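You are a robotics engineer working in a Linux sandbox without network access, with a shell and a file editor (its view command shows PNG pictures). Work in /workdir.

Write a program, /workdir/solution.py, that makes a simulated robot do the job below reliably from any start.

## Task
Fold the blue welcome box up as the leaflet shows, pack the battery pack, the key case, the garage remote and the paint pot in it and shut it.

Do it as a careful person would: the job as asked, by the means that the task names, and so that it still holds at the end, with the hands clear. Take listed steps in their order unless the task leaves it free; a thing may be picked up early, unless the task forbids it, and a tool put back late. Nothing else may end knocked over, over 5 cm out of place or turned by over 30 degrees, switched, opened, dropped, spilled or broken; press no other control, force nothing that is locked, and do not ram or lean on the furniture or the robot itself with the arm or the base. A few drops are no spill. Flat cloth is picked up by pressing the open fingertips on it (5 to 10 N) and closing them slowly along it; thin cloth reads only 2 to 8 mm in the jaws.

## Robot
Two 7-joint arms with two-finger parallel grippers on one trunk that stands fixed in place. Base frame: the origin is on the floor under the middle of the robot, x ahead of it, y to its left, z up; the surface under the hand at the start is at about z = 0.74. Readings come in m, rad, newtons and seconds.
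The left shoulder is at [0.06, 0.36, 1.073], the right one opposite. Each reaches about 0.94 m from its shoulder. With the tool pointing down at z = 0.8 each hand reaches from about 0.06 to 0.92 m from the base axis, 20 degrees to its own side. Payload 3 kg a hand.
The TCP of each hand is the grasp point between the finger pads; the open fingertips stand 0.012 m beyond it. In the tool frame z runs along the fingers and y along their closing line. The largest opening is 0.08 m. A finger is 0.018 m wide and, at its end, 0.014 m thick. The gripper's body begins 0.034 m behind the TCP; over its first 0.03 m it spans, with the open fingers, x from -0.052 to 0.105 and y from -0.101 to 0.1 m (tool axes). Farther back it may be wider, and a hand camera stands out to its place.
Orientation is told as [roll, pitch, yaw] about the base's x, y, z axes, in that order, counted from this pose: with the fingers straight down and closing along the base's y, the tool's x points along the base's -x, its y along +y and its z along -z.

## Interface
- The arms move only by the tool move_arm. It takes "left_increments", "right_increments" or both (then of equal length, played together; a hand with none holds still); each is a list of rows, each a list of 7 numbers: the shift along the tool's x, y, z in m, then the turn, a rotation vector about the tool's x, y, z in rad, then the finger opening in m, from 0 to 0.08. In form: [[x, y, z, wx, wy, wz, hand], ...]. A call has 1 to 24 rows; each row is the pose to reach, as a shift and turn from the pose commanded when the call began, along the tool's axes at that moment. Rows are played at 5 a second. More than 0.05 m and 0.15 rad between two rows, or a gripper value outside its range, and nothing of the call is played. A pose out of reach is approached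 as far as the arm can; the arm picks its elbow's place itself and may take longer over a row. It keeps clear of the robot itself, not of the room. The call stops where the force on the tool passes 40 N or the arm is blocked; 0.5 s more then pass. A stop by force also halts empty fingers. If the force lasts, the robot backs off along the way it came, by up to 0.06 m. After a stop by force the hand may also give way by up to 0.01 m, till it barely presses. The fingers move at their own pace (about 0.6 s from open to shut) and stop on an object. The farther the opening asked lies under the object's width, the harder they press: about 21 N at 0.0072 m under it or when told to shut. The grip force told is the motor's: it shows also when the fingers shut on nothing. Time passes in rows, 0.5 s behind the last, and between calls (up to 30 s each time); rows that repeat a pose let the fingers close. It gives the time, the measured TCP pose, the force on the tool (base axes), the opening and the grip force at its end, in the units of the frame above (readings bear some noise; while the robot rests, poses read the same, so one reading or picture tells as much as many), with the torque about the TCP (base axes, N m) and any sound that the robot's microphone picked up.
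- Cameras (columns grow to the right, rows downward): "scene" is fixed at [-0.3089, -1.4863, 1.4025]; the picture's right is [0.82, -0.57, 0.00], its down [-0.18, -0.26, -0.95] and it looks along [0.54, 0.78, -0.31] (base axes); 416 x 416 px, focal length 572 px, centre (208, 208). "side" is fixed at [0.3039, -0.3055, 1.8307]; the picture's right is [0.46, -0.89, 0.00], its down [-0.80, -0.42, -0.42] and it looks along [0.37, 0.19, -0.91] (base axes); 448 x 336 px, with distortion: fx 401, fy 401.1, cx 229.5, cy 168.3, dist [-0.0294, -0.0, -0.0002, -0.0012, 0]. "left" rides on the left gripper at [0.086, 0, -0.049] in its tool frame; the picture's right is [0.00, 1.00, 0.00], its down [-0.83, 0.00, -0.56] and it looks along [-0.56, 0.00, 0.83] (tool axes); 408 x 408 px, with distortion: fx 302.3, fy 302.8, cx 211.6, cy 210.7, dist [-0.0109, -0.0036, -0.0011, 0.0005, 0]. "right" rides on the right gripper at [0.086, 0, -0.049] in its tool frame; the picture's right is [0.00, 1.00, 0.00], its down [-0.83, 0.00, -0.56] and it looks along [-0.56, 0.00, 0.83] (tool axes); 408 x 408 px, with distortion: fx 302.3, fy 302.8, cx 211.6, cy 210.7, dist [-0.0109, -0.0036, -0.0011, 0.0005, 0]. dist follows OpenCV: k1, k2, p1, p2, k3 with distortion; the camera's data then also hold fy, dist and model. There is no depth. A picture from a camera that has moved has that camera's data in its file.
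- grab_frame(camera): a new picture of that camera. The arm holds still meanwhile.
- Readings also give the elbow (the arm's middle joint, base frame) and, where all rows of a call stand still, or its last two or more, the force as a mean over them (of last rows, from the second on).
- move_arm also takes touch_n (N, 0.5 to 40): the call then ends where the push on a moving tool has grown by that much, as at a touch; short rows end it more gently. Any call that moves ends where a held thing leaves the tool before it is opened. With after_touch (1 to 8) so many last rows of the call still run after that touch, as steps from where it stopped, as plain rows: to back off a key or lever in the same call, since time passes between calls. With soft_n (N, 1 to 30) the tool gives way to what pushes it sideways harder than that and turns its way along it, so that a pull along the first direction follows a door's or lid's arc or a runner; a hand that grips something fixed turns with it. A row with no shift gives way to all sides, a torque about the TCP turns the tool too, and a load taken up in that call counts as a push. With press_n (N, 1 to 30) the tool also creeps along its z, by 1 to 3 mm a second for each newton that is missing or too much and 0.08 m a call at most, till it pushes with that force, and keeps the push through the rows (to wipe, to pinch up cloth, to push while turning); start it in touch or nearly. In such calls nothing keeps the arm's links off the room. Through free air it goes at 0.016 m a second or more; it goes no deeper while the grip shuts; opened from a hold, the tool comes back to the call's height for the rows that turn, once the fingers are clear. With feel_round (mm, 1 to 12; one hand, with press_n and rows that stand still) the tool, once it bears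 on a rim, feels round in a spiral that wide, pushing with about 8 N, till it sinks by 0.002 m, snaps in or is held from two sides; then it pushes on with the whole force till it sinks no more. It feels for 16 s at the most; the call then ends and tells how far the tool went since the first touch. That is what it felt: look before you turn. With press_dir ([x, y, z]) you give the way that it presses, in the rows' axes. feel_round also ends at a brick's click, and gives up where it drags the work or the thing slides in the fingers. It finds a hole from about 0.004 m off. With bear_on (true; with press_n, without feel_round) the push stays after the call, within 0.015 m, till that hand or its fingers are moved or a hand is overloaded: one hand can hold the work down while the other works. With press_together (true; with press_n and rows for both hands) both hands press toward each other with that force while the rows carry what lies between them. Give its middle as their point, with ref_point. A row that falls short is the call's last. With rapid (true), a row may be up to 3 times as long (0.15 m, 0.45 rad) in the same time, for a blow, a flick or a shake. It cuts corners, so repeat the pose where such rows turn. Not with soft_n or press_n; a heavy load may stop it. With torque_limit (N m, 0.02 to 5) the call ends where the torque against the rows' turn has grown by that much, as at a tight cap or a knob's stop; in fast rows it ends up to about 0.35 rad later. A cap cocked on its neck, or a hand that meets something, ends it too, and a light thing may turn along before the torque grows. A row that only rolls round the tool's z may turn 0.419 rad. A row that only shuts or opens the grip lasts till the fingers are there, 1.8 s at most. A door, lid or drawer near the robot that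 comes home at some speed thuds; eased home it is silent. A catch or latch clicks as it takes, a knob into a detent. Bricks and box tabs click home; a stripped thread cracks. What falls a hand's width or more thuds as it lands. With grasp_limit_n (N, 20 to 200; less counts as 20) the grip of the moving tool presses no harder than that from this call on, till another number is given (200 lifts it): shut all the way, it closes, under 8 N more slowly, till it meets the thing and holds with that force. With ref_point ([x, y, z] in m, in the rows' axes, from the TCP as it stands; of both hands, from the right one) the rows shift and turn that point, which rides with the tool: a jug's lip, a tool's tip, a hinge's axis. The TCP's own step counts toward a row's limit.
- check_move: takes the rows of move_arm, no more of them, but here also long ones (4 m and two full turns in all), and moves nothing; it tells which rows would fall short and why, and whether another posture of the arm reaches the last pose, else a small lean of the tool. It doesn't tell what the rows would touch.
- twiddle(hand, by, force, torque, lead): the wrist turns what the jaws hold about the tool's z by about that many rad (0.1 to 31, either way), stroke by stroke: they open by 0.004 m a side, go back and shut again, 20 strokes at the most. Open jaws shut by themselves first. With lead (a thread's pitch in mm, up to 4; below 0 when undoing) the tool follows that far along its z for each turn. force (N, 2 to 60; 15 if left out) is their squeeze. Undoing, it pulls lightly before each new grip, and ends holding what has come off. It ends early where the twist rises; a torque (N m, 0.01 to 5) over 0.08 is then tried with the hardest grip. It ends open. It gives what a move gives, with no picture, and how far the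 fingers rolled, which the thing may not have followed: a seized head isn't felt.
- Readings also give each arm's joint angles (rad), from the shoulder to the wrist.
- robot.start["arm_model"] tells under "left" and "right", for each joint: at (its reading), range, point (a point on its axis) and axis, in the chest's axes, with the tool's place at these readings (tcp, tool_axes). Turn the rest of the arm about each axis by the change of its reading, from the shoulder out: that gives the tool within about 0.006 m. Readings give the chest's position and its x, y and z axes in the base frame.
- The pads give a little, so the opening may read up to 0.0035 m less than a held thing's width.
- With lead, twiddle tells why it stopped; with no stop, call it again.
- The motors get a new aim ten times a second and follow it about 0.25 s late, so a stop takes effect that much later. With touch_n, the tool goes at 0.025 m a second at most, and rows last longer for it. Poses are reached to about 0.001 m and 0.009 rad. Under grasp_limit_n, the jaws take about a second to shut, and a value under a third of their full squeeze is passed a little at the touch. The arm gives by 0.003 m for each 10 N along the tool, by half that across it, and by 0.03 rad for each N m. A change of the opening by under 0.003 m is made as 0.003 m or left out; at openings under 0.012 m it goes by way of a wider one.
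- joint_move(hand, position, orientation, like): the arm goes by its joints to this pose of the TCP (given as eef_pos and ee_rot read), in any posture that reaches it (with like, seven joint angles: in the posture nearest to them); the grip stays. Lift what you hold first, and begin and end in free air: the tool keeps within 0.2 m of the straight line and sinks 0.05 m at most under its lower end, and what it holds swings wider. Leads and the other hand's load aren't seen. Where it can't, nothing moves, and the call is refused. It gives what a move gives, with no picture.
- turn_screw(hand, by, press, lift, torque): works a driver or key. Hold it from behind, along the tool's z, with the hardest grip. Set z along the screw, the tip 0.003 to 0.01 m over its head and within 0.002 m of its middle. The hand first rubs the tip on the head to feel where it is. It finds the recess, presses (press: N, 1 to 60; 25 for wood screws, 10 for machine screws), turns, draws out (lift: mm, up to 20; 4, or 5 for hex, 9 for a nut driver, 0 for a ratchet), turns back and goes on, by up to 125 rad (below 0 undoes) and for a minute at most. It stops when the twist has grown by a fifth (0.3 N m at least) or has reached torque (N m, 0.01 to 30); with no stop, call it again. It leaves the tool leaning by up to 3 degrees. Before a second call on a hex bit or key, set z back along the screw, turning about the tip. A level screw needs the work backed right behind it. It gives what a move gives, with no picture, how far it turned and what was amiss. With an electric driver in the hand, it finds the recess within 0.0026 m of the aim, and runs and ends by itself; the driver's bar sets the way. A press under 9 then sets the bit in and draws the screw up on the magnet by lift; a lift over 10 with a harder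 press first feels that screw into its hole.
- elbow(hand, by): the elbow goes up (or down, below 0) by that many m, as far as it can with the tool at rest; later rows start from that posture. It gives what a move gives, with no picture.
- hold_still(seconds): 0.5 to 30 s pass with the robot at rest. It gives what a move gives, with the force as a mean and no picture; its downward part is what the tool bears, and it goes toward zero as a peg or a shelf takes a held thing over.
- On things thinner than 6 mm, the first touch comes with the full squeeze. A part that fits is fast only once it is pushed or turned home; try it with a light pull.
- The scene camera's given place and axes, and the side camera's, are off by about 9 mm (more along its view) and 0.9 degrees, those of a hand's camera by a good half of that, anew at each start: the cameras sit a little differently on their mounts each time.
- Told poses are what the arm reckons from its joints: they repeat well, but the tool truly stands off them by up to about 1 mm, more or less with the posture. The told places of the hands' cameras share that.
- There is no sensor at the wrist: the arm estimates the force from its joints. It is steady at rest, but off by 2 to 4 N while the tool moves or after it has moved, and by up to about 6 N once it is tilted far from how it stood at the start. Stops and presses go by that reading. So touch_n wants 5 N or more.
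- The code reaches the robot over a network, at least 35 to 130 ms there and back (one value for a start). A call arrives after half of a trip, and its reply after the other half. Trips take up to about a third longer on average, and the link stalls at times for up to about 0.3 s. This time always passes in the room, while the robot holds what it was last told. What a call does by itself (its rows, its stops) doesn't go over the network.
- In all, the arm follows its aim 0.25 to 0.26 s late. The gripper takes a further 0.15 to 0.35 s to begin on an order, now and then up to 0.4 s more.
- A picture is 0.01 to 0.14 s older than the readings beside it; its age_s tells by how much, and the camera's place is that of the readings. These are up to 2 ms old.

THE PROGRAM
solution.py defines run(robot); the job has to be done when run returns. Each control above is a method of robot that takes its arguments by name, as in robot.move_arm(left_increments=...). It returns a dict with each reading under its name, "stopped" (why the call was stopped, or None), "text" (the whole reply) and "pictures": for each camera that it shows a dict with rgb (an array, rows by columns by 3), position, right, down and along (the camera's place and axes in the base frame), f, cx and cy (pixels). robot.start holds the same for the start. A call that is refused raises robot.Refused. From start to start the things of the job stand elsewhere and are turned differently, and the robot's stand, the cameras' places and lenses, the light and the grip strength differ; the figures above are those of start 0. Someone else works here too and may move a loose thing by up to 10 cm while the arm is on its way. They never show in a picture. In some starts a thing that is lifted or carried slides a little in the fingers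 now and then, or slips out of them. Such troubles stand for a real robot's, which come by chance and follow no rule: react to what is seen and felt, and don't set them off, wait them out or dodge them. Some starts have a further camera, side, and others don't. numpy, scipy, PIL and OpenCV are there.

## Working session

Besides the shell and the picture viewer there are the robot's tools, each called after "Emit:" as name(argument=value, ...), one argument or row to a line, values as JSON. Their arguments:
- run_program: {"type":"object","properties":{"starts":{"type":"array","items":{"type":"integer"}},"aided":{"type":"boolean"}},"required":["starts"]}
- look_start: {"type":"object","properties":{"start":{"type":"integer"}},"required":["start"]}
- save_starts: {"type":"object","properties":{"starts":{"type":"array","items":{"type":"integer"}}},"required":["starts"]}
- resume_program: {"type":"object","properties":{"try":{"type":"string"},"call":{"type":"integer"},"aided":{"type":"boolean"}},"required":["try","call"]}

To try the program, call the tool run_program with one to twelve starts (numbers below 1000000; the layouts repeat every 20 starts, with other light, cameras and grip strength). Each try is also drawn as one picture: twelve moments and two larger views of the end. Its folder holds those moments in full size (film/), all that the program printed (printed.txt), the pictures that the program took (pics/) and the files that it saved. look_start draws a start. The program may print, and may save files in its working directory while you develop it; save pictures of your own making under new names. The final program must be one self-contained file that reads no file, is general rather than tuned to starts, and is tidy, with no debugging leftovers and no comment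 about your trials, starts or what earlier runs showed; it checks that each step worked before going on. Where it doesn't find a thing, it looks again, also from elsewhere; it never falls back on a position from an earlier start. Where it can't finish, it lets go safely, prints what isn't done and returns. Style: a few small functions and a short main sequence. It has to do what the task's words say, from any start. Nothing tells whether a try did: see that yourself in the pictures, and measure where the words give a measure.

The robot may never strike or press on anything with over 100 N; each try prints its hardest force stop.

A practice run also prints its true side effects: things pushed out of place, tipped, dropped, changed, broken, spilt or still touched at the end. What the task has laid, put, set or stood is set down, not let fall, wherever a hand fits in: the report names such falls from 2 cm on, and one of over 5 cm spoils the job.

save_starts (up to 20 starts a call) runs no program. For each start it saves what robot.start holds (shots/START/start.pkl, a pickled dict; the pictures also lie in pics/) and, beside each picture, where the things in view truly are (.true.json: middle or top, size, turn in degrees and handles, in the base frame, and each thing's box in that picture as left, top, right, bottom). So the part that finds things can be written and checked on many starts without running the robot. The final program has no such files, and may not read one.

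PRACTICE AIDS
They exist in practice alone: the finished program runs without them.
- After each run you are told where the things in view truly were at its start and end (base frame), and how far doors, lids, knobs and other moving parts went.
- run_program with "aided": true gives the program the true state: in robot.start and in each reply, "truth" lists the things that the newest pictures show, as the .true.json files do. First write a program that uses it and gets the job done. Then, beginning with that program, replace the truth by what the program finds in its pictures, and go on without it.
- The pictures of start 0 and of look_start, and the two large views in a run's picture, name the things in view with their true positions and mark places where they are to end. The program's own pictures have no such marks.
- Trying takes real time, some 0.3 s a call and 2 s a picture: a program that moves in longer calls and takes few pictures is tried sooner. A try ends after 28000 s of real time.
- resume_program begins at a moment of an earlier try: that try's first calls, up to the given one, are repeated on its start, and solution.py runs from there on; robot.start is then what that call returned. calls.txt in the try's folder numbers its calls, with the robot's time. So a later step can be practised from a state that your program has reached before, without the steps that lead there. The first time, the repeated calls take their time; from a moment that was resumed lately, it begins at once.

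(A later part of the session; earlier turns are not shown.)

```bash
cd /workdir; d=$(ls -d runs/* | tail -1); cut -c1-250 $d/log.txt | sed 's/ tilt 0//; s/  */ /g'
```

```text
press dz -0.1 t5.7 cmd [-68. 70. -4.9] d [-0.3 -0.1 7.9] F [-3.7 7.2 20.3] g79.9 | box [0.51, -0.053, 0.741] yaw 5
press dz -0.6 t7.8 cmd [-116. -120. 0.6] d [-0.8 0.4 2.4] F [-5. 0.4 7.9] g0.0 | box [0.511, -0.053, 0.741] yaw 5
edge t11.3 cmd [-112. -159.9 0.8] d [-0.8 -2.2 0.2] F [-2.1 -6. 1.4] g0.0 | box [0.511, -0.054, 0.741] yaw 5
arc 90 t15.4 cmd [-112. -102.7 59.9] d [-0.7 0.2 1.6] F [-1.9 -2. 3.4] g0.0 lfe=90.2 | box [0.511, -0.054, 0.741] yaw 5
arc 170 t19.4 cmd [-112. -37. 13.6] d [0.2 0.1 0.4] F [-1.4 -0.4 0.4] g0.0 lfe=169.6 | box [0.511, -0.054, 0.741] yaw 5
free t21.4 cmd [-112. -78.5 81.8] d [-1.1 -0.5 0.3] F [-0.4 -1.2 0. ] g0.0 lfe=90.8 | box [0.511, -0.054, 0.741] yaw 5
press dz -0.1 t26.8 cmd [68. 70. -5.] d [ 0.1 -0.5 8. ] F [-3.6 5.7 19.2] g79.9 | box [0.511, -0.054, 0.741] yaw 5
press dz -0.6 t28.9 cmd [ 116. -140. -0.] d [-0.1 -0.3 3. ] F [-4.9 -0.6 6.3] g0.0 | box [0.511, -0.054, 0.741] yaw 5
edge t32.3 cmd [ 112. -159.9 0.8] d [-0.5 -2.5 0.2] F [-0.6 -5. 1.3] g0.0 | box [0.511, -0.054, 0.741] yaw 5
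arc 90 t36.5 cmd [ 112. -102.7 59.9] d [-0.2 0.2 1.4] F [-2.4 -2.7 4.3] g0.0 rfe=89.9 | box [0.511, -0.054, 0.741] yaw 5
arc 170 t41.4 cmd [112. -37. 13.6] d [-0.5 -0.1 0.5] F [-2.2 -0.1 3.1] g0.0 rfe=169.1 | box [0.511, -0.054, 0.741] yaw 5
free t43.4 cmd [112. -78.5 81.8] d [-0.6 -0.5 0.1] F [-1.5 0.4 0.9] g0.0 rfe=93.8 | box [0.511, -0.054, 0.741] yaw 5
press dz -0.9 t48.8 cmd [ 33. -135. -4.7] d [ 0.4 -0.5 7.7] F [-6.3 -3.9 21.2] g79.9 lfe=90.7 rfe=93.7 wt=0.5 | box [0.512, -0.054, 0.741] yaw 5
press dz 0.3 t50.9 cmd [116. 120. -0.4] d [-1. -0.2 3.4] F [-3.7 4. 7.4] g0.0 lfe=90.7 rfe=93.7 wt=0.6 | box [0.512, -0.054, 0.741] yaw 5
edge t54.5 cmd [132. 153.5 0.8] d [0.3 2.9 0.7] F [0.2 6.5 4. ] g0.0 lfe=90.7 rfe=93.7 wt=0.6 | box [0.512, -0.054, 0.742] yaw 5
arc 90 t58.6 cmd [132. 102.6 53.6] d [ 0.4 -0.3 3.1] F [-0. 1.7 5.5] g0.0 lfe=90.7 rbe=88.9 rfe=93.7 wt=0.6 | box [0.512, -0.054, 0.741] yaw 5
arc 170 t62.2 cmd [132. 43.1 12.5] d [-0.3 -0.3 0.6] F [1. 0.4 0.8] g0.0 lfe=90.7 rbe=169.6 rfe=93.7 wt=0.6 | box [0.512, -0.054, 0.741] yaw 5
free t64.2 cmd [132. 80.7 75.9] d [-1. 0.4 0.3] F [ 0.9 0.1 -0.7] g0.0 lfe=90.7 rbe=89.4 rfe=93.7 wt=0.6 | box [0.512, -0.054, 0.741] yaw 5
press dz -0.9 t69.8 cmd [ -33. -135. -5.] d [0.1 0.3 8. ] F [-8.8 -2.8 23.3] g79.9 lfe=90.7 rfe=93.7 wt=0.6 | box [0.511, -0.054, 0.742] yaw 5
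edge t72.6 cmd [-132. 153.5 0.8] d [-0.8 2.5 0. ] F [-1. 9.1 2.4] g0.0 lfe=90.7 rfe=93.7 wt=0.7 | box [0.511, -0.054, 0.742] yaw 5
arc 90 t76.7 cmd [-132. 102.6 53.6] d [-0.8 -0.4 2.7] F [-3.1 1.4 7.9] g0.0 lbe=89.1 lfe=90.7 rfe=93.7 wt=0.7 | box [0.511, -0.054, 0.741] yaw 5
arc 170 t80.7 cmd [-132. 43.1 12.5] d [-0.7 0.4 0.3] F [ 0.6 -0.9 0.6] g0.0 lbe=169.8 lfe=90.7 rfe=93.7 wt=0.7 | box [0.511, -0.054, 0.742] yaw 5
free t82.7 cmd [-132. 80.7 75.9] d [-0.8 0.7 -0.5] F [ 0.1 -0.1 -0.7] g0.0 lbe=91.1 lfe=90.7 rfe=93.7 wt=0.7 | box [0.511, -0.054, 0.742] yaw 5
press dz 0.1 t87.7 cmd [22. 48. -4.8] d [ 0.2 -0.2 7.8] F [-5.5 5.4 18.5] g79.9 lbe=91 lfe=90.7 rbe=89.2 rfe=93.7 wt=0.7 | box [0.512, -0.054, 0.741] yaw 5
side 30 t90.6 cmd [-77.8 -93.2 49. ] d [-2.6 0.1 -1.3] F [-7.9 -1.2 0. ] g79.9 lbe=91 lfe=95.7 ls=14.9 rbe=89.2 rfe=93.6 wt=0.7 | box [0.516, -0.055, 0.741] yaw 6
side 60 t92.2 cmd [-50.5 -93.2 55.8] d [-1.3 0.5 3.1] F [-7.8 -1.9 8.9] g79.9 lbe=91 lfe=95.7 ls=44.7 rbe=89.2 rfe=93.6 wt=0.7 | box [0.516, -0.055, 0.741] yaw 7
side 91 t94.0 cmd [-22.7 -93.2 47.5] d [2.2 1. 6.4] F [ 0.1 1. 13.2] g79.7 lbe=90.9 lfe=95.1 ls=77.1 rbe=89.2 rfe=93.6 wt=0.7 | box [0.516, -0.055, 0.741] yaw 7
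pressed t96.5 cmd [-22.7 -93.2 44.5] d [3.7 0.9 8.5] F [ 2.9 1.3 17.6] g79.2 lbe=90.9 lfe=95.2 ls=79.3 rbe=89.2 rfe=93.6 wt=0.7 | box [0.516, -0.055, 0.741] yaw 7
free t98.5 cmd [-69.5 -93.2 83.2] d [-0.7 -0.1 -0.8] F [-1.4 -0.2 0.8] g79.9 lbe=90.9 lfe=90.7 ls=41.8 rbe=89.2 rfe=93.6 wt=0.7 | box [0.516, -0.055, 0.741] yaw 7
press dz 0.1 t103.9 cmd [-22. 48. -5.] d [ 0.2 -0.2 8. ] F [-0.9 4.3 17.5] g79.9 lbe=90.9 lfe=90.7 ls=41.7 rbe=89.2 rfe=93.6 wt=0.7 | box [0.516, -0.056, 0.741] yaw 6
side 30 t106.8 cmd [ 77.8 -93.2 49. ] d [ 3.1 -0.6 2.9] F [5.6 0. 3.5] g79.9 lbe=90.9 lfe=90.7 ls=41.7 rbe=89.2 rfe=93.2 rs=26.1 wt=0.7 | box [0.515, -0.057, 0.741] yaw 6
side 60 t108.3 cmd [ 50.5 -93.2 55.8] d [ 1.9 -0.7 2.6] F [ 3.5 -0.1 6.9] g79.9 lbe=90.9 lfe=90.7 ls=41.7 rbe=89.2 rfe=92.7 rs=55.3 wt=0.7 | box [0.515, -0.057, 0.741] yaw 6
side 91 t110.1 cmd [ 22.7 -93.2 47.5] d [ 1. -0.4 2.2] F [1.1 0.2 3.6] g79.9 lbe=90.9 lfe=90.7 ls=41.7 rbe=89.2 rfe=94 rs=85.6 wt=0.7 | box [0.515, -0.057, 0.741] yaw 6
pressed t110.9 cmd [ 22.7 -93.2 44.5] d [0.2 0.3 4.1] F [-3.1 0.6 8.5] g79.7 lbe=90.9 lfe=90.7 ls=41.7 rbe=89.2 rfe=95 rs=86.7 wt=0.7 | box [0.515, -0.057, 0.741] yaw 6
b off t112.0 cmd [ 22.7 -93.2 44.5] d [0.4 0.2 4.1] F [-3.6 0.1 9.1] g79.4 lbe=90.9 lfe=90.7 ls=41.7 rbe=89.2 rfe=94.8 rs=86.7 wt=0.7 | box [0.515, -0.057, 0.741] yaw 6
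on ear t114.2 cmd [-41.4 93.1 62.5] d [ 0.3 -1. 2.9] F [ 0.9 -0.3 6.5] g79.9 lbe=91.7 lfe=90.7 ls=42.2 rbe=89.2 rfe=94.8 rs=86.9 wt=0.7 | box [0.515, -0.057, 0.741] yaw 6
pedal 71 t115.7 cmd [-16.7 93.1 54.8] d [ 0. -0.9 2.8] F [ 1. -1.1 6.9] g79.9 lbe=92 lfe=90.7 ls=65.1 rbe=89.2 rfe=94.8 rs=87 wt=0.7 | box [0.515, -0.057, 0.741] yaw 6
pedal 90 t117.1 cmd [-0. 93.1 45. ] d [ 0.4 -0.7 3.5] F [ 2.3 -0.6 7.2] g79.7 lbe=92 lfe=90.7 ls=84.2 rbe=89.2 rfe=94.8 rs=87 wt=0.7 | box [0.515, -0.057, 0.741] yaw 6
held t118.0 cmd [-0. 93.1 37.5] d [ 1.9 -1.6 8.4] F [ 2.8 0.7 18.1] g78.0 lbe=93.4 lfe=90.7 ls=87.4 rbe=90 rfe=94.8 rs=87.4 wt=0.7 | box [0.515, -0.057, 0.741] yaw 6
f off t118.8 cmd [-0. 93.1 37.5] d [ 2.4 -1.8 8.6] F [ 3. -0.9 17.2] g78.5 lbe=93.7 lfe=90.7 ls=87.9 rbe=90.2 rfe=93.6 rs=86.4 wt=0.7 | box [0.515, -0.057, 0.741] yaw 6
edge t124.8 cmd [ -0. -209.8 0.8] d [-0.6 -3.7 0.1] F [ -0.9 -11.1 1. ] g0.0 lbe=94.5 lfe=90.7 ls=88.1 rbe=90.8 rfe=93.6 rs=86.3 wt=0.7 | box [0.514, -0.057, 0.741] yaw 6
arc 90 t128.9 cmd [ 0. -166.1 46.4] d [-0.2 -0.3 -0.3] F [-1.5 -2.2 0.5] g0.0 lbe=133.7 lfe=90.5 ls=91.5 rbe=126.4 rfe=93.4 rs=89 | box [0.512, -0.027, 0.741] yaw 6
arc 100 t129.9 cmd [ 0. -158.3 46. ] d [-0.4 -0.1 0.1] F [-1.5 -1.4 0.7] g0.0 lbe=133.8 lfe=90.5 ls=91.5 rbe=126.4 rfe=93.4 rs=89 | box [0.512, -0.027, 0.741] yaw 6
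free t131.2 cmd [ -0. -157.2 71.9] d [-0.8 -0.1 -0.7] F [-0.9 -1.5 -0.1] g0.0 lbe=133.8 lfe=90.5 ls=91.7 rbe=126.4 rfe=93.4 rs=89 | box [0.512, -0.027, 0.741] yaw 6
behind t133.6 cmd [ 0. -223.3 21.2] d [-0.8 -0.7 -0.2] F [-0.8 0.5 1.1] g31.9 lbe=134 lfe=90.5 ls=91.5 rbe=126.6 rfe=93.4 rs=89 | box [0.512, -0.027, 0.741] yaw 6
raise 0.22 t135.3 cmd [ 0. -188.3 51.4] d [-0.9 -0.5 -0.1] F [-0.9 -1.2 0.9] g31.9 lbe=134 lfe=90.5 ls=91.5 rbe=126.6 rfe=93.4 rs=89 | box [0.512, -0.027, 0.741] yaw 6
raise 0.48 t137.1 cmd [ 0. -153.4 69.7] d [-0.8 -0.3 -0.7] F [-1. -0.8 0. ] g31.9 lbe=134 lfe=90.5 ls=91.4 rbe=126.6 rfe=93.4 rs=88.9 | box [0.512, -0.027, 0.741] yaw 6
raise 0.74 t138.8 cmd [ -0. -119. 69.8] d [-0.4 -0.1 0. ] F [-2.2 -1.5 -0.7] g31.9 lbe=134 lfe=90.5 ls=91.4 rbe=126.6 rfe=93.4 rs=88.9 | box [0.512, -0.027, 0.741] yaw 6
raise 1.00 t140.6 cmd [ -0. -91.1 54.2] d [-0.3 -0.1 -0.7] F [-2.2 -1.5 0.4] g31.9 lbe=134 lfe=90.5 ls=91.4 rbe=126.6 rfe=93.4 rs=88.9 | box [0.512, -0.027, 0.741] yaw 6
down t141.8 cmd [ -0. -93. 40.] d [0. 0. 0.2] F [-2. -2. 0.7] g31.9 lbe=134 lfe=90.5 ls=91.4 rbe=126.6 rfe=93.4 rs=88.9 | box [0.512, -0.027, 0.741] yaw 6
down t142.9 cmd [ -0. -93. 30.] d [-0.6 -0. 0.2] F [-0.7 -1.8 2.1] g31.9 lbe=134 lfe=90.5 ls=91.3 rbe=126.6 rfe=93.4 rs=88.9 | box [0.512, -0.027, 0.741] yaw 6
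down t143.9 cmd [ -0. -93. 24.] d [-0.5 -0.3 -0.4] F [-0.4 -0.7 2.5] g31.9 lbe=134 lfe=90.5 ls=91.3 rbe=126.6 rfe=93.4 rs=88.9 | box [0.512, -0.027, 0.741] yaw 6
pinch t145.7 cmd [ -0. -93. 24.] d [-0.6 -0.2 -0.3] F [-0.5 -0.8 2.5] g22.1 lbe=134 lfe=90.5 ls=91.3 rbe=126.6 rfe=93.4 rs=88.9 | box [0.512, -0.027, 0.741] yaw 6
pinch t147.5 cmd [ -0. -93. 24.] d [-0.7 -0.2 -0.3] F [-0.4 -0.7 2.5] g13.9 lbe=134 lfe=90.5 ls=91.3 rbe=126.6 rfe=93.4 rs=88.9 | box [0.512, -0.027, 0.741] yaw 6
pinch t149.2 cmd [ -0. -93. 24.] d [-0.8 -0.2 -0.2] F [-0.4 -0.7 2.5] g10.1 lbe=134.1 lfe=90.5 ls=91.3 rbe=126.7 rfe=93.4 rs=88.9 | box [0.512, -0.027, 0.741] yaw 6
pinch t151.8 cmd [ -0. -93. 24.] d [-0.5 -0.3 0. ] F [-0.7 -0.6 1.9] g6.0 lbe=134.1 lfe=90.5 ls=91.3 rbe=126.7 rfe=93.4 rs=88.8 | box [0.512, -0.027, 0.741] yaw 6
open t153.6 cmd [ -0. -93. 24.] d [-0.6 -0.3 0.1] F [-0.7 -0.6 1.9] g25.0 lbe=134.1 lfe=90.5 ls=91.3 rbe=126.7 rfe=93.4 rs=88.8 | box [0.512, -0.027, 0.741] yaw 6
off t154.6 cmd [ -0. -93. 80.] d [-0.9 -0.7 -0.9] F [-0.9 -1. -1.4] g25.0 lbe=134.1 lfe=90.5 ls=91.2 rbe=126.7 rfe=93.4 rs=88.8 | box [0.512, -0.027, 0.741] yaw 6
off t155.5 cmd [-0. 93.1 80. ] d [-0.7 0.1 -0.2] F [ 0.6 -0.7 -0.7] g79.9 lbe=91.6 lfe=90.5 ls=53 rbe=89.7 rfe=93.4 rs=50.8 | box [0.512, -0.027, 0.741] yaw 6
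```

```bash
cd /workdir && ls && ls dev runs && cat dev/lib0.py
```

```text
dev
pics
runs
shots
solution.py
start0
tmp
dev:
e1.py
e2.py
e3.py
e4.py
e5.py
e6.py
e7.py
geom.py
lib0.py
lib1.py
lib2.py
outline.py
sheet.py
summ.py
true_poses.npy
vis0.py

runs:
002_start19
003_start8
004_start8
005_start1
005_start11
005_start28
006_start8
007_start8
008_start8
import numpy as np, cv2, pickle, time, os
from scipy.spatial.transform import Rotation as Rot

DOWN = np.diag([-1.0, 1.0, -1.0])
def rot(axis, deg):
    a = np.array(axis, float)
    return Rot.from_rotvec(a / np.linalg.norm(a) * np.radians(deg)).as_matrix()
X, Y, Z = np.eye(3)
CAM_P = np.array([0.086, 0, -0.049]); CAM_A = np.array([-0.5618, 0, 0.8273])

class Rig:
    def __init__(s, robot):
        s.robot = robot; s.last = robot.start; s.cmd = {}
        for h in ('left', 'right'):
            s.sync(h); 
        s.gap = {h: min(0.08, max(0, s.last[h + '_finger_gap'])) for h in ('left', 'right')}
    def meas(s, h):
        return np.array(s.last[h + '_eef_pos']), Rot.from_euler('xyz', s.last[h + '_ee_rot']).as_matrix() @ DOWN
    def sync(s, h):
        s.cmd[h] = s.meas(h)
    def play(s, paths, **kw):
        n = len(next(iter(paths.values())))
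        for i in range(0, n, 24):
            args = {}
            for h, path in paths.items():
                p0, R0 = s.cmd[h]
                args[h + '_increments'] = [[*map(float, R0.T @ (p - p0)), *map(float, Rot.from_matrix(R0.T @ R).as_rotvec()), float(g)] for p, R, g in path[i:i + 24]]
            s.last = s.robot.move_arm(**args, **kw)
            for h, path in paths.items():
                p, R, g = path[i:i + 24][-1]
                s.cmd[h] = (p, R); s.gap[h] = g
            if s.last['stopped']:
                print('STOPPED', s.last['stopped'])
                for h in paths: s.sync(h)
                return False
        return True
    def go(s, step=0.04, turn=0.13, hold=0, opts={}, **tg):
        n = 1
        for h, (p, R, g) in tg.items():
            p0, R0 = s.cmd[h]
            n = max(n, int(np.ceil(np.linalg.norm(np.array(p) - p0) / step)), int(np.ceil(Rot.from_matrix(R0.T @ R).magnitude() / turn)))
        paths = {}
        for h, (p, R, g) in tg.items():
            p0, R0 = s.cmd[h]; w = Rot.from_matrix(R0.T @ R).as_rotvec()
            g = s.gap[h] if g is None else g
            paths[h] = [(p0 + (np.array(p) - p0) * min(1, k / n), R0 @ Rot.from_rotvec(w * min(1, k / n)).as_matrix(), g) for k in range(1, n + 1 + hold)]
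        return s.play(paths, **opts)
    def show(s, tag, h):
        p, R = s.meas(h)
        print(tag, h, 't', s.last['clock'], 'pos', p.round(4), 'err', ((p - s.cmd[h][0]) * 1000).round(1), 'rerr', np.degrees(Rot.from_matrix(R @ s.cmd[h][1].T).as_rotvec()).round(1), 'F', s.last[h + '_force'], 'gap', s.last[h + '_finger_gap'])

POSES = None
def parts(rep):
    return {t['name'].replace('blue welcome box ', ''): t for t in rep.get('truth', [])}
def ang(rep):
    P = parts(rep); b = P.get('blue welcome box')
    s = ' '.join('%s=%g' % (''.join(w[0] for w in n.split()), t['now']) for n, t in sorted(P.items()) if 'now' in t and abs(t['now']) > 0.4)
    return s + (' | box %s yaw %g tilt %g' % (b['centre'], b['yaw'], b['tilt']) if b else '')
def extra(rep):
    return [l for l in rep['text'].split('\n') if not l.startswith(('clock', 'left_', 'right_', 'chest', 'right joints', 'left joints'))]
```

```bash
cd /workdir && cat dev/lib1.py dev/lib2.py dev/e7.py
```

```text
class Box:
    def __init__(s, r, x, y, yaw):
        s.r = r; s.O = np.array([x, y, 0.74]); s.B = rot(Z, yaw); s.dz = {'left': 0.0, 'right': 0.0}
    def W(s, h, p):
        return s.O + s.B @ (np.array(p, float) + [0, 0, 12 + s.dz[h]]) / 1000
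    def loc(s, h, p):
        return s.B.T @ (p - s.O) * 1000 - [0, 0, 12 + s.dz[h]]
    def R(s, yaw): return s.B @ rot(Z, yaw) @ DOWN
    def log(s, tag, h):
        r = s.r
        print(tag, 't%.1f' % r.last['clock'], 'cmd', s.loc(h, r.cmd[h][0]).round(1), 'd', (s.loc(h, r.meas(h)[0]) - s.loc(h, r.cmd[h][0])).round(1), 'F', (s.B.T @ r.last[h + '_force']).round(1), 'g%.1f' % (r.last[h + '_finger_gap'] * 1000), ang(r.last), *[e for e in extra(r.last) if not e.startswith('stops so')], file=LOG, flush=True)
    def go(s, step=40, hold=0, opts={}, **tg):
        return s.r.go(step=step / 1000, hold=hold, opts=opts, **{h: (s.W(h, p), s.r.cmd[h][1] if yaw is None else s.R(yaw), None if g is None else g / 1000) for h, (p, yaw, g) in tg.items()})
    def at(s, h): return s.loc(h, s.r.cmd[h][0])
    def path(s, h, pts, gaps=None, **kw):
        return s.r.play({h: [(s.W(h, p), s.r.cmd[h][1], s.r.gap[h] if gaps is None else gaps[k] / 1000) for k, p in enumerate(pts)]}, **kw)
    def up(s, z=80):
        s.go(**{h: ([*s.at(h)[:2], max(z, s.at(h)[2])], None, None) for h in ('left', 'right')})
    def press(s, h, depth=6, z=3):
        p = s.at(h)
        s.go(**{h: ([p[0], p[1], z + 4], None, None)})
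        s.go(step=3, **{h: ([p[0], p[1], z - depth], None, None)})
        s.dz[h] += s.loc(h, s.r.meas(h)[0])[2] - z
        s.log('press dz %.1f' % s.dz[h], h)
    def steer(s, h, H, u, L, w, stops, pre=2.8, zc=1.4, dth=6):
        H = np.array([*H, 1.5]); u = np.array([*u, 0.0])
        def C(th, rad):
            c, sn = np.cos(np.radians(th)), np.sin(np.radians(th))
            return H + rad * (u * c + Z * sn) + (zc - 1.5) * (Z * c - u * sn) + u * w
        s.go(**{h: (C(0, L + 4) + 8 * Z, None, None)})
        s.path(h, [C(0, L + 4) + 3 * Z, C(0, L + 4), C(0, L + 4), C(0, L + 2), C(0, L), C(0, L - pre / 2), C(0, L - pre)]); s.log('edge', h)
        a = 0
        for b in stops:
            s.path(h, [C(t, L - pre) for t in np.linspace(a, b, int(np.ceil((b - a) / dth)) + 1)[1:]]); s.log('arc %d' % b, h); a = b
        s.path(h, [C(a, L), C(a, L + 3), C(a, L + 3) + 8 * Z, C(a, L + 3) + 20 * Z]); s.log('free', h)
LOG = open('log.txt', 'w')
FLAT = {'back wall': [(0, 120.8), (0, 96.5)], 'front wall': [(0, -120.9), (0, -96.5)], 'inner wall': [(0, -175), (0, -151.4)], 'lid': [(0, 236.3), (0, 144.6)], 'lid flap': [(0, 347.2), (0, 327.5)], 'wall top': [(0, -148.3), (0, -144.5)]}
for n, sg in (('left', -1), ('right', 1)):
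    FLAT.update({n + ' back ear': [(sg * 115.5, 120.1), (sg * 116.3, 93.1)], n + ' front ear': [(sg * 115.6, -122.4), (sg * 116.3, -93.2)], n + ' lid wing': [(sg * 106, 239.4), (sg * 87, 236.4)], n + ' side': [(sg * 115.6, 0), (sg * 91.5, 0)]})
def true_pose(rep):
    A, Bq = [], []
    for n, t in parts(rep).items():
        if n in FLAT: A += FLAT[n]; Bq += [t['centre'][:2], t['pivot'][:2]]
    A = np.array(A) @ [1, 1j] / 1000; Bq = np.array(Bq) @ [1, 1j]
    w = np.sum((Bq - Bq.mean()) * np.conj(A - A.mean())); w /= abs(w); o = Bq.mean() - w * A.mean()
    return o.real, o.imag, np.degrees(np.angle(w))
def steer(s, h, H, u, L, w, stops, pre=2.0, zc=1.4, dth=6, keep=False):
    H = np.array([*H, 1.5]); u = np.array([*u, 0.0])
    def C(th, rad):
        c, sn = np.cos(np.radians(th)), np.sin(np.radians(th))
        if th <= 90: return H + rad * (u * c + Z * sn) + (zc - 1.5) * (Z * c - u * sn) + u * w
        return H + rad * (u * c + Z * sn) - 1.5 * (Z * c - u * sn) + u * (w - zc - np.interp(th, [125, 160], [0, 4]))
    def rad(t): return L - np.interp(t, [100, 130], [pre, -1])
    s.go(**{h: (C(0, L + 5) + 8 * Z, None, None)})
    s.path(h, [C(0, L + 5) + 3 * Z, C(0, L + 5), C(0, L + 5), C(0, L + 2), C(0, L), C(0, L - pre / 2), C(0, L - pre)]); s.log('edge', h)
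    a = 0
    for b in stops:
        s.path(h, [C(t, rad(t)) for t in np.linspace(a, b, int(np.ceil((b - a) / dth)) + 1)[1:]]); s.log('arc %d' % b, h); a = b
    if keep: return
    back = [C(t, L + 3) for t in np.arange(a - 10, 100, -12)] or [C(a, L), C(a, L + 3)]
    s.path(h, back + [back[-1] + 8 * Z, back[-1] + 20 * Z]); s.log('free', h)
Box.steer = steer
np.set_printoptions(suppress=True)
def cs(a): return np.cos(np.radians(a)), np.sin(np.radians(a))
def dev(s, h): return s.loc(h, s.r.meas(h)[0]) - s.at(h)
def steer(s, h, H, u, L, w, top, dwell=5, zc=0.8):
    H = np.array([*H, 1.5]); u = np.array([*u, 0.0]); pre = 3.5
    def C(th, ph, pv):
        c, sn = cs(th)
        p = H + (L - ph) * c * u + (L - pv) * sn * Z
        if th <= 90: return p + (zc - 1.5) * (Z * c - u * sn) + u * w
        return p - 1.5 * (Z * c - u * sn) + u * (w - zc - np.interp(th, [125, 160], [0, 4]))
    def on(t):
        pv = np.interp(t, [100, 135], [3, 0])
        return C(t, pre if t < 90 else pv, pv)
    s.go(**{h: (C(0, -6, 0) + 8 * Z, None, None)})
    s.path(h, [C(0, -6, 0) + 3 * Z, C(0, -6, 0), C(0, -4, 0), C(0, -1, 0), C(0, pre / 2, 0), C(0, pre, 0)]); s.log('edge', h)
    for k in range(3):
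        d = dev(s, h) @ u
        if d > 1.8: break
        pre += min(2.5, (2.5 - d) * 1.3); s.path(h, [C(0, pre, 0)]); s.log('edge', h)
    s.path(h, [on(t) for t in (1.5, 4, 7, 11, 15, 20, 25, 30, 36, 42, 48, 54, 60, 66, 72, 78, 84, 90)]); s.log('arc 90', h)
    if top > 90:
        s.path(h, [on(t) for t in np.linspace(90, top, int(np.ceil((top - 90) / 7)) + 1)[1:]] + [on(top)] * dwell); s.log('arc %d' % top, h)
    back = [C(t, -3, -3) for t in np.arange(top - 10, 100, -12)] or [C(top, 0, 0), C(top, -3, -3)]
    s.path(h, back + [back[-1] + 8 * Z, back[-1] + 20 * Z]); s.log('free', h)
Box.steer = steer
def ear_pt(sg, y, a, bb, sig):
    c, sn = cs(sig)
    return np.array([sg * (91.5 + a * c - bb * sn - 40), y, 1.5 + a * sn + bb * c])
def ears(robot, r, b):
    b.go(left=((-68, 70, 60), -90, 80), right=((-116, -120, 60), 90, 0))
    robot.grab_frame(camera='right')
    b.press('left', 8); b.press('right', 3); b.go(right=((-116, -120, 15), None, None))
    b.steer('right', (-112, -93.2), (0, -1), 61.4, 8.8, 170)
    b.up(); b.go(left=((68, 70, 60), -90, 80), right=((116, -140, 80), 90, 0))
    b.press('left', 8); b.press('right', 3); b.go(right=((116, -140, 15), None, None))
    b.steer('right', (112, -93.2), (0, -1), 61.4, 8.8, 170, dwell=10)
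    b.up(); b.go(left=((116, 120, 80), -90, 0), right=((33, -135, 80), 90, 80))
    robot.grab_frame(camera='left')
    b.press('right', 8); b.press('left', 3); b.go(left=((116, 120, 15), None, None))
    b.steer('left', (132, 93.1), (0, 1), 55.1, 8.8, 170, dwell=3)
    b.up(); b.go(left=((-132, 160, 80), -90, 0), right=((-33, -135, 80), 90, 80))
    robot.grab_frame(camera='left')
    b.press('right', 8)
    b.steer('left', (-132, 93.1), (0, 1), 55.1, 8.8, 170)
    b.up(80)
def sides(robot, r, b):
    b.go(left=((22, 48, 80), -90, 80), right=((-106, -93.2, 80), 90, 80))
    robot.grab_frame(camera='right')
    b.press('left', 8)
    for sg in (-1, 1):
        b.go(right=((sg * 106, -93.2, 29.5), 90, 80))
        for seg in ((0, 3, 7, 12, 18, 24, 30), range(36, 61, 6), (66, 72, 78, 84, 88, 91)):
            b.path('right', [ear_pt(sg, -93.2, 46.5, 28, t) for t in seg]); b.log('side %d' % seg[-1], 'right')
        b.path('right', [b.at('right') - 3 * Z] * (10 if sg < 0 else 1)); b.log('pressed', 'right')
        if sg < 0:
            b.path('right', [ear_pt(sg, -93.2, 47, 28, t) for t in (88, 80, 70, 60, 50, 40)] + [ear_pt(sg, -93.2, 47, 28, 40) + 30 * Z]); b.log('free', 'right')
            b.up(80); b.go(left=((-22, 48, 80), -90, 80), right=((106, -93.2, 80), 90, 80)); robot.grab_frame(camera='right'); b.press('left', 8)
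    b.go(left=((-22, 48, 80), -90, 80)); b.log('b off', 'right')
    p = ear_pt(-1, 93.1, 38.8, 50, 47)
    b.go(left=((p[0], p[1], 80), -90, 80))
    robot.grab_frame(camera='left')
    b.path('left', [p + 5 * Z, p, p - 1.5 * Z]); b.log('on ear', 'left')
    def pedal(t):
        return ear_pt(-1, 93.1, 38.8, 50, t) if t < 63 else ear_pt(-1, 93.1, 45, 37.5, t) + 14 * X
    for seg in ((51, 56, 61, 66, 71), (76, 81, 86, 90)):
        b.path('left', [pedal(t) - 1.5 * Z for t in seg]); b.log('pedal %d' % seg[-1], 'left')
    b.path('left', [pedal(90) - 5 * Z, pedal(90) - 9 * Z]); b.log('held', 'left')
    b.go(right=(b.at('right') + 35 * Z, None, None)); b.log('f off', 'left')
    robot.grab_frame(camera='scene')
def e(a): c, sn = cs(a); return np.array([0, -c, sn])
def front(robot, r, b):
    b.go(right=((0, -220, 70), 0, 0))
    robot.grab_frame(camera='right')
    b.steer('right', (0, -151.4), (0, -1), 47.9, 14, 100, dwell=0)
    g = 32
    def C(al, be, ga):
        H2 = np.array([0, -96.5, 1.5]) + 48 * e(al) + 6.9 * e(al + be); psi = al + be + ga
        p = H2 + 1.5 * e(psi - 90) + (47.9 * e(psi) - 16 * Z if psi < 90 else 31.9 * e(psi))
        return p - (14 + g / 2) * Y
    b.go(right=(C(0, 0, 50) + [0, -10, 40], 0, g), hold=2); b.go(right=(C(0, 0, 50) + [0, -10, 0], 0, g)); b.log('behind', 'right')
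    for seg in np.linspace(0, 1, 24).reshape(4, -1):
        b.path('right', [C(90 * t, 30 * t, 50 + 15 * t) for t in seg]); b.log('raise %.2f' % seg[-1], 'right')
    robot.grab_frame(camera='right')
    for z in (40, 30, 24):
        b.go(step=5, right=((0, -93, z), 0, g)); b.log('down', 'right')
    robot.grab_frame(camera='right')
    for g in (22, 14, 10, 6):
        b.go(hold=3, right=((0, -93, 24), 0, g)); b.log('pinch', 'right')
    robot.grab_frame(camera='right')
    b.go(hold=3, right=((0, -93, 24), 0, 25)); b.log('open', 'right')
    b.go(right=((0, -93, 80), 0, 25)); b.log('off', 'right')
    b.up(); b.log('off', 'left')
    robot.grab_frame(camera='scene')
def run(robot):
    r = Rig(robot); b = Box(r, *true_pose(robot.start))
    ears(robot, r, b); sides(robot, r, b); front(robot, r, b)
```

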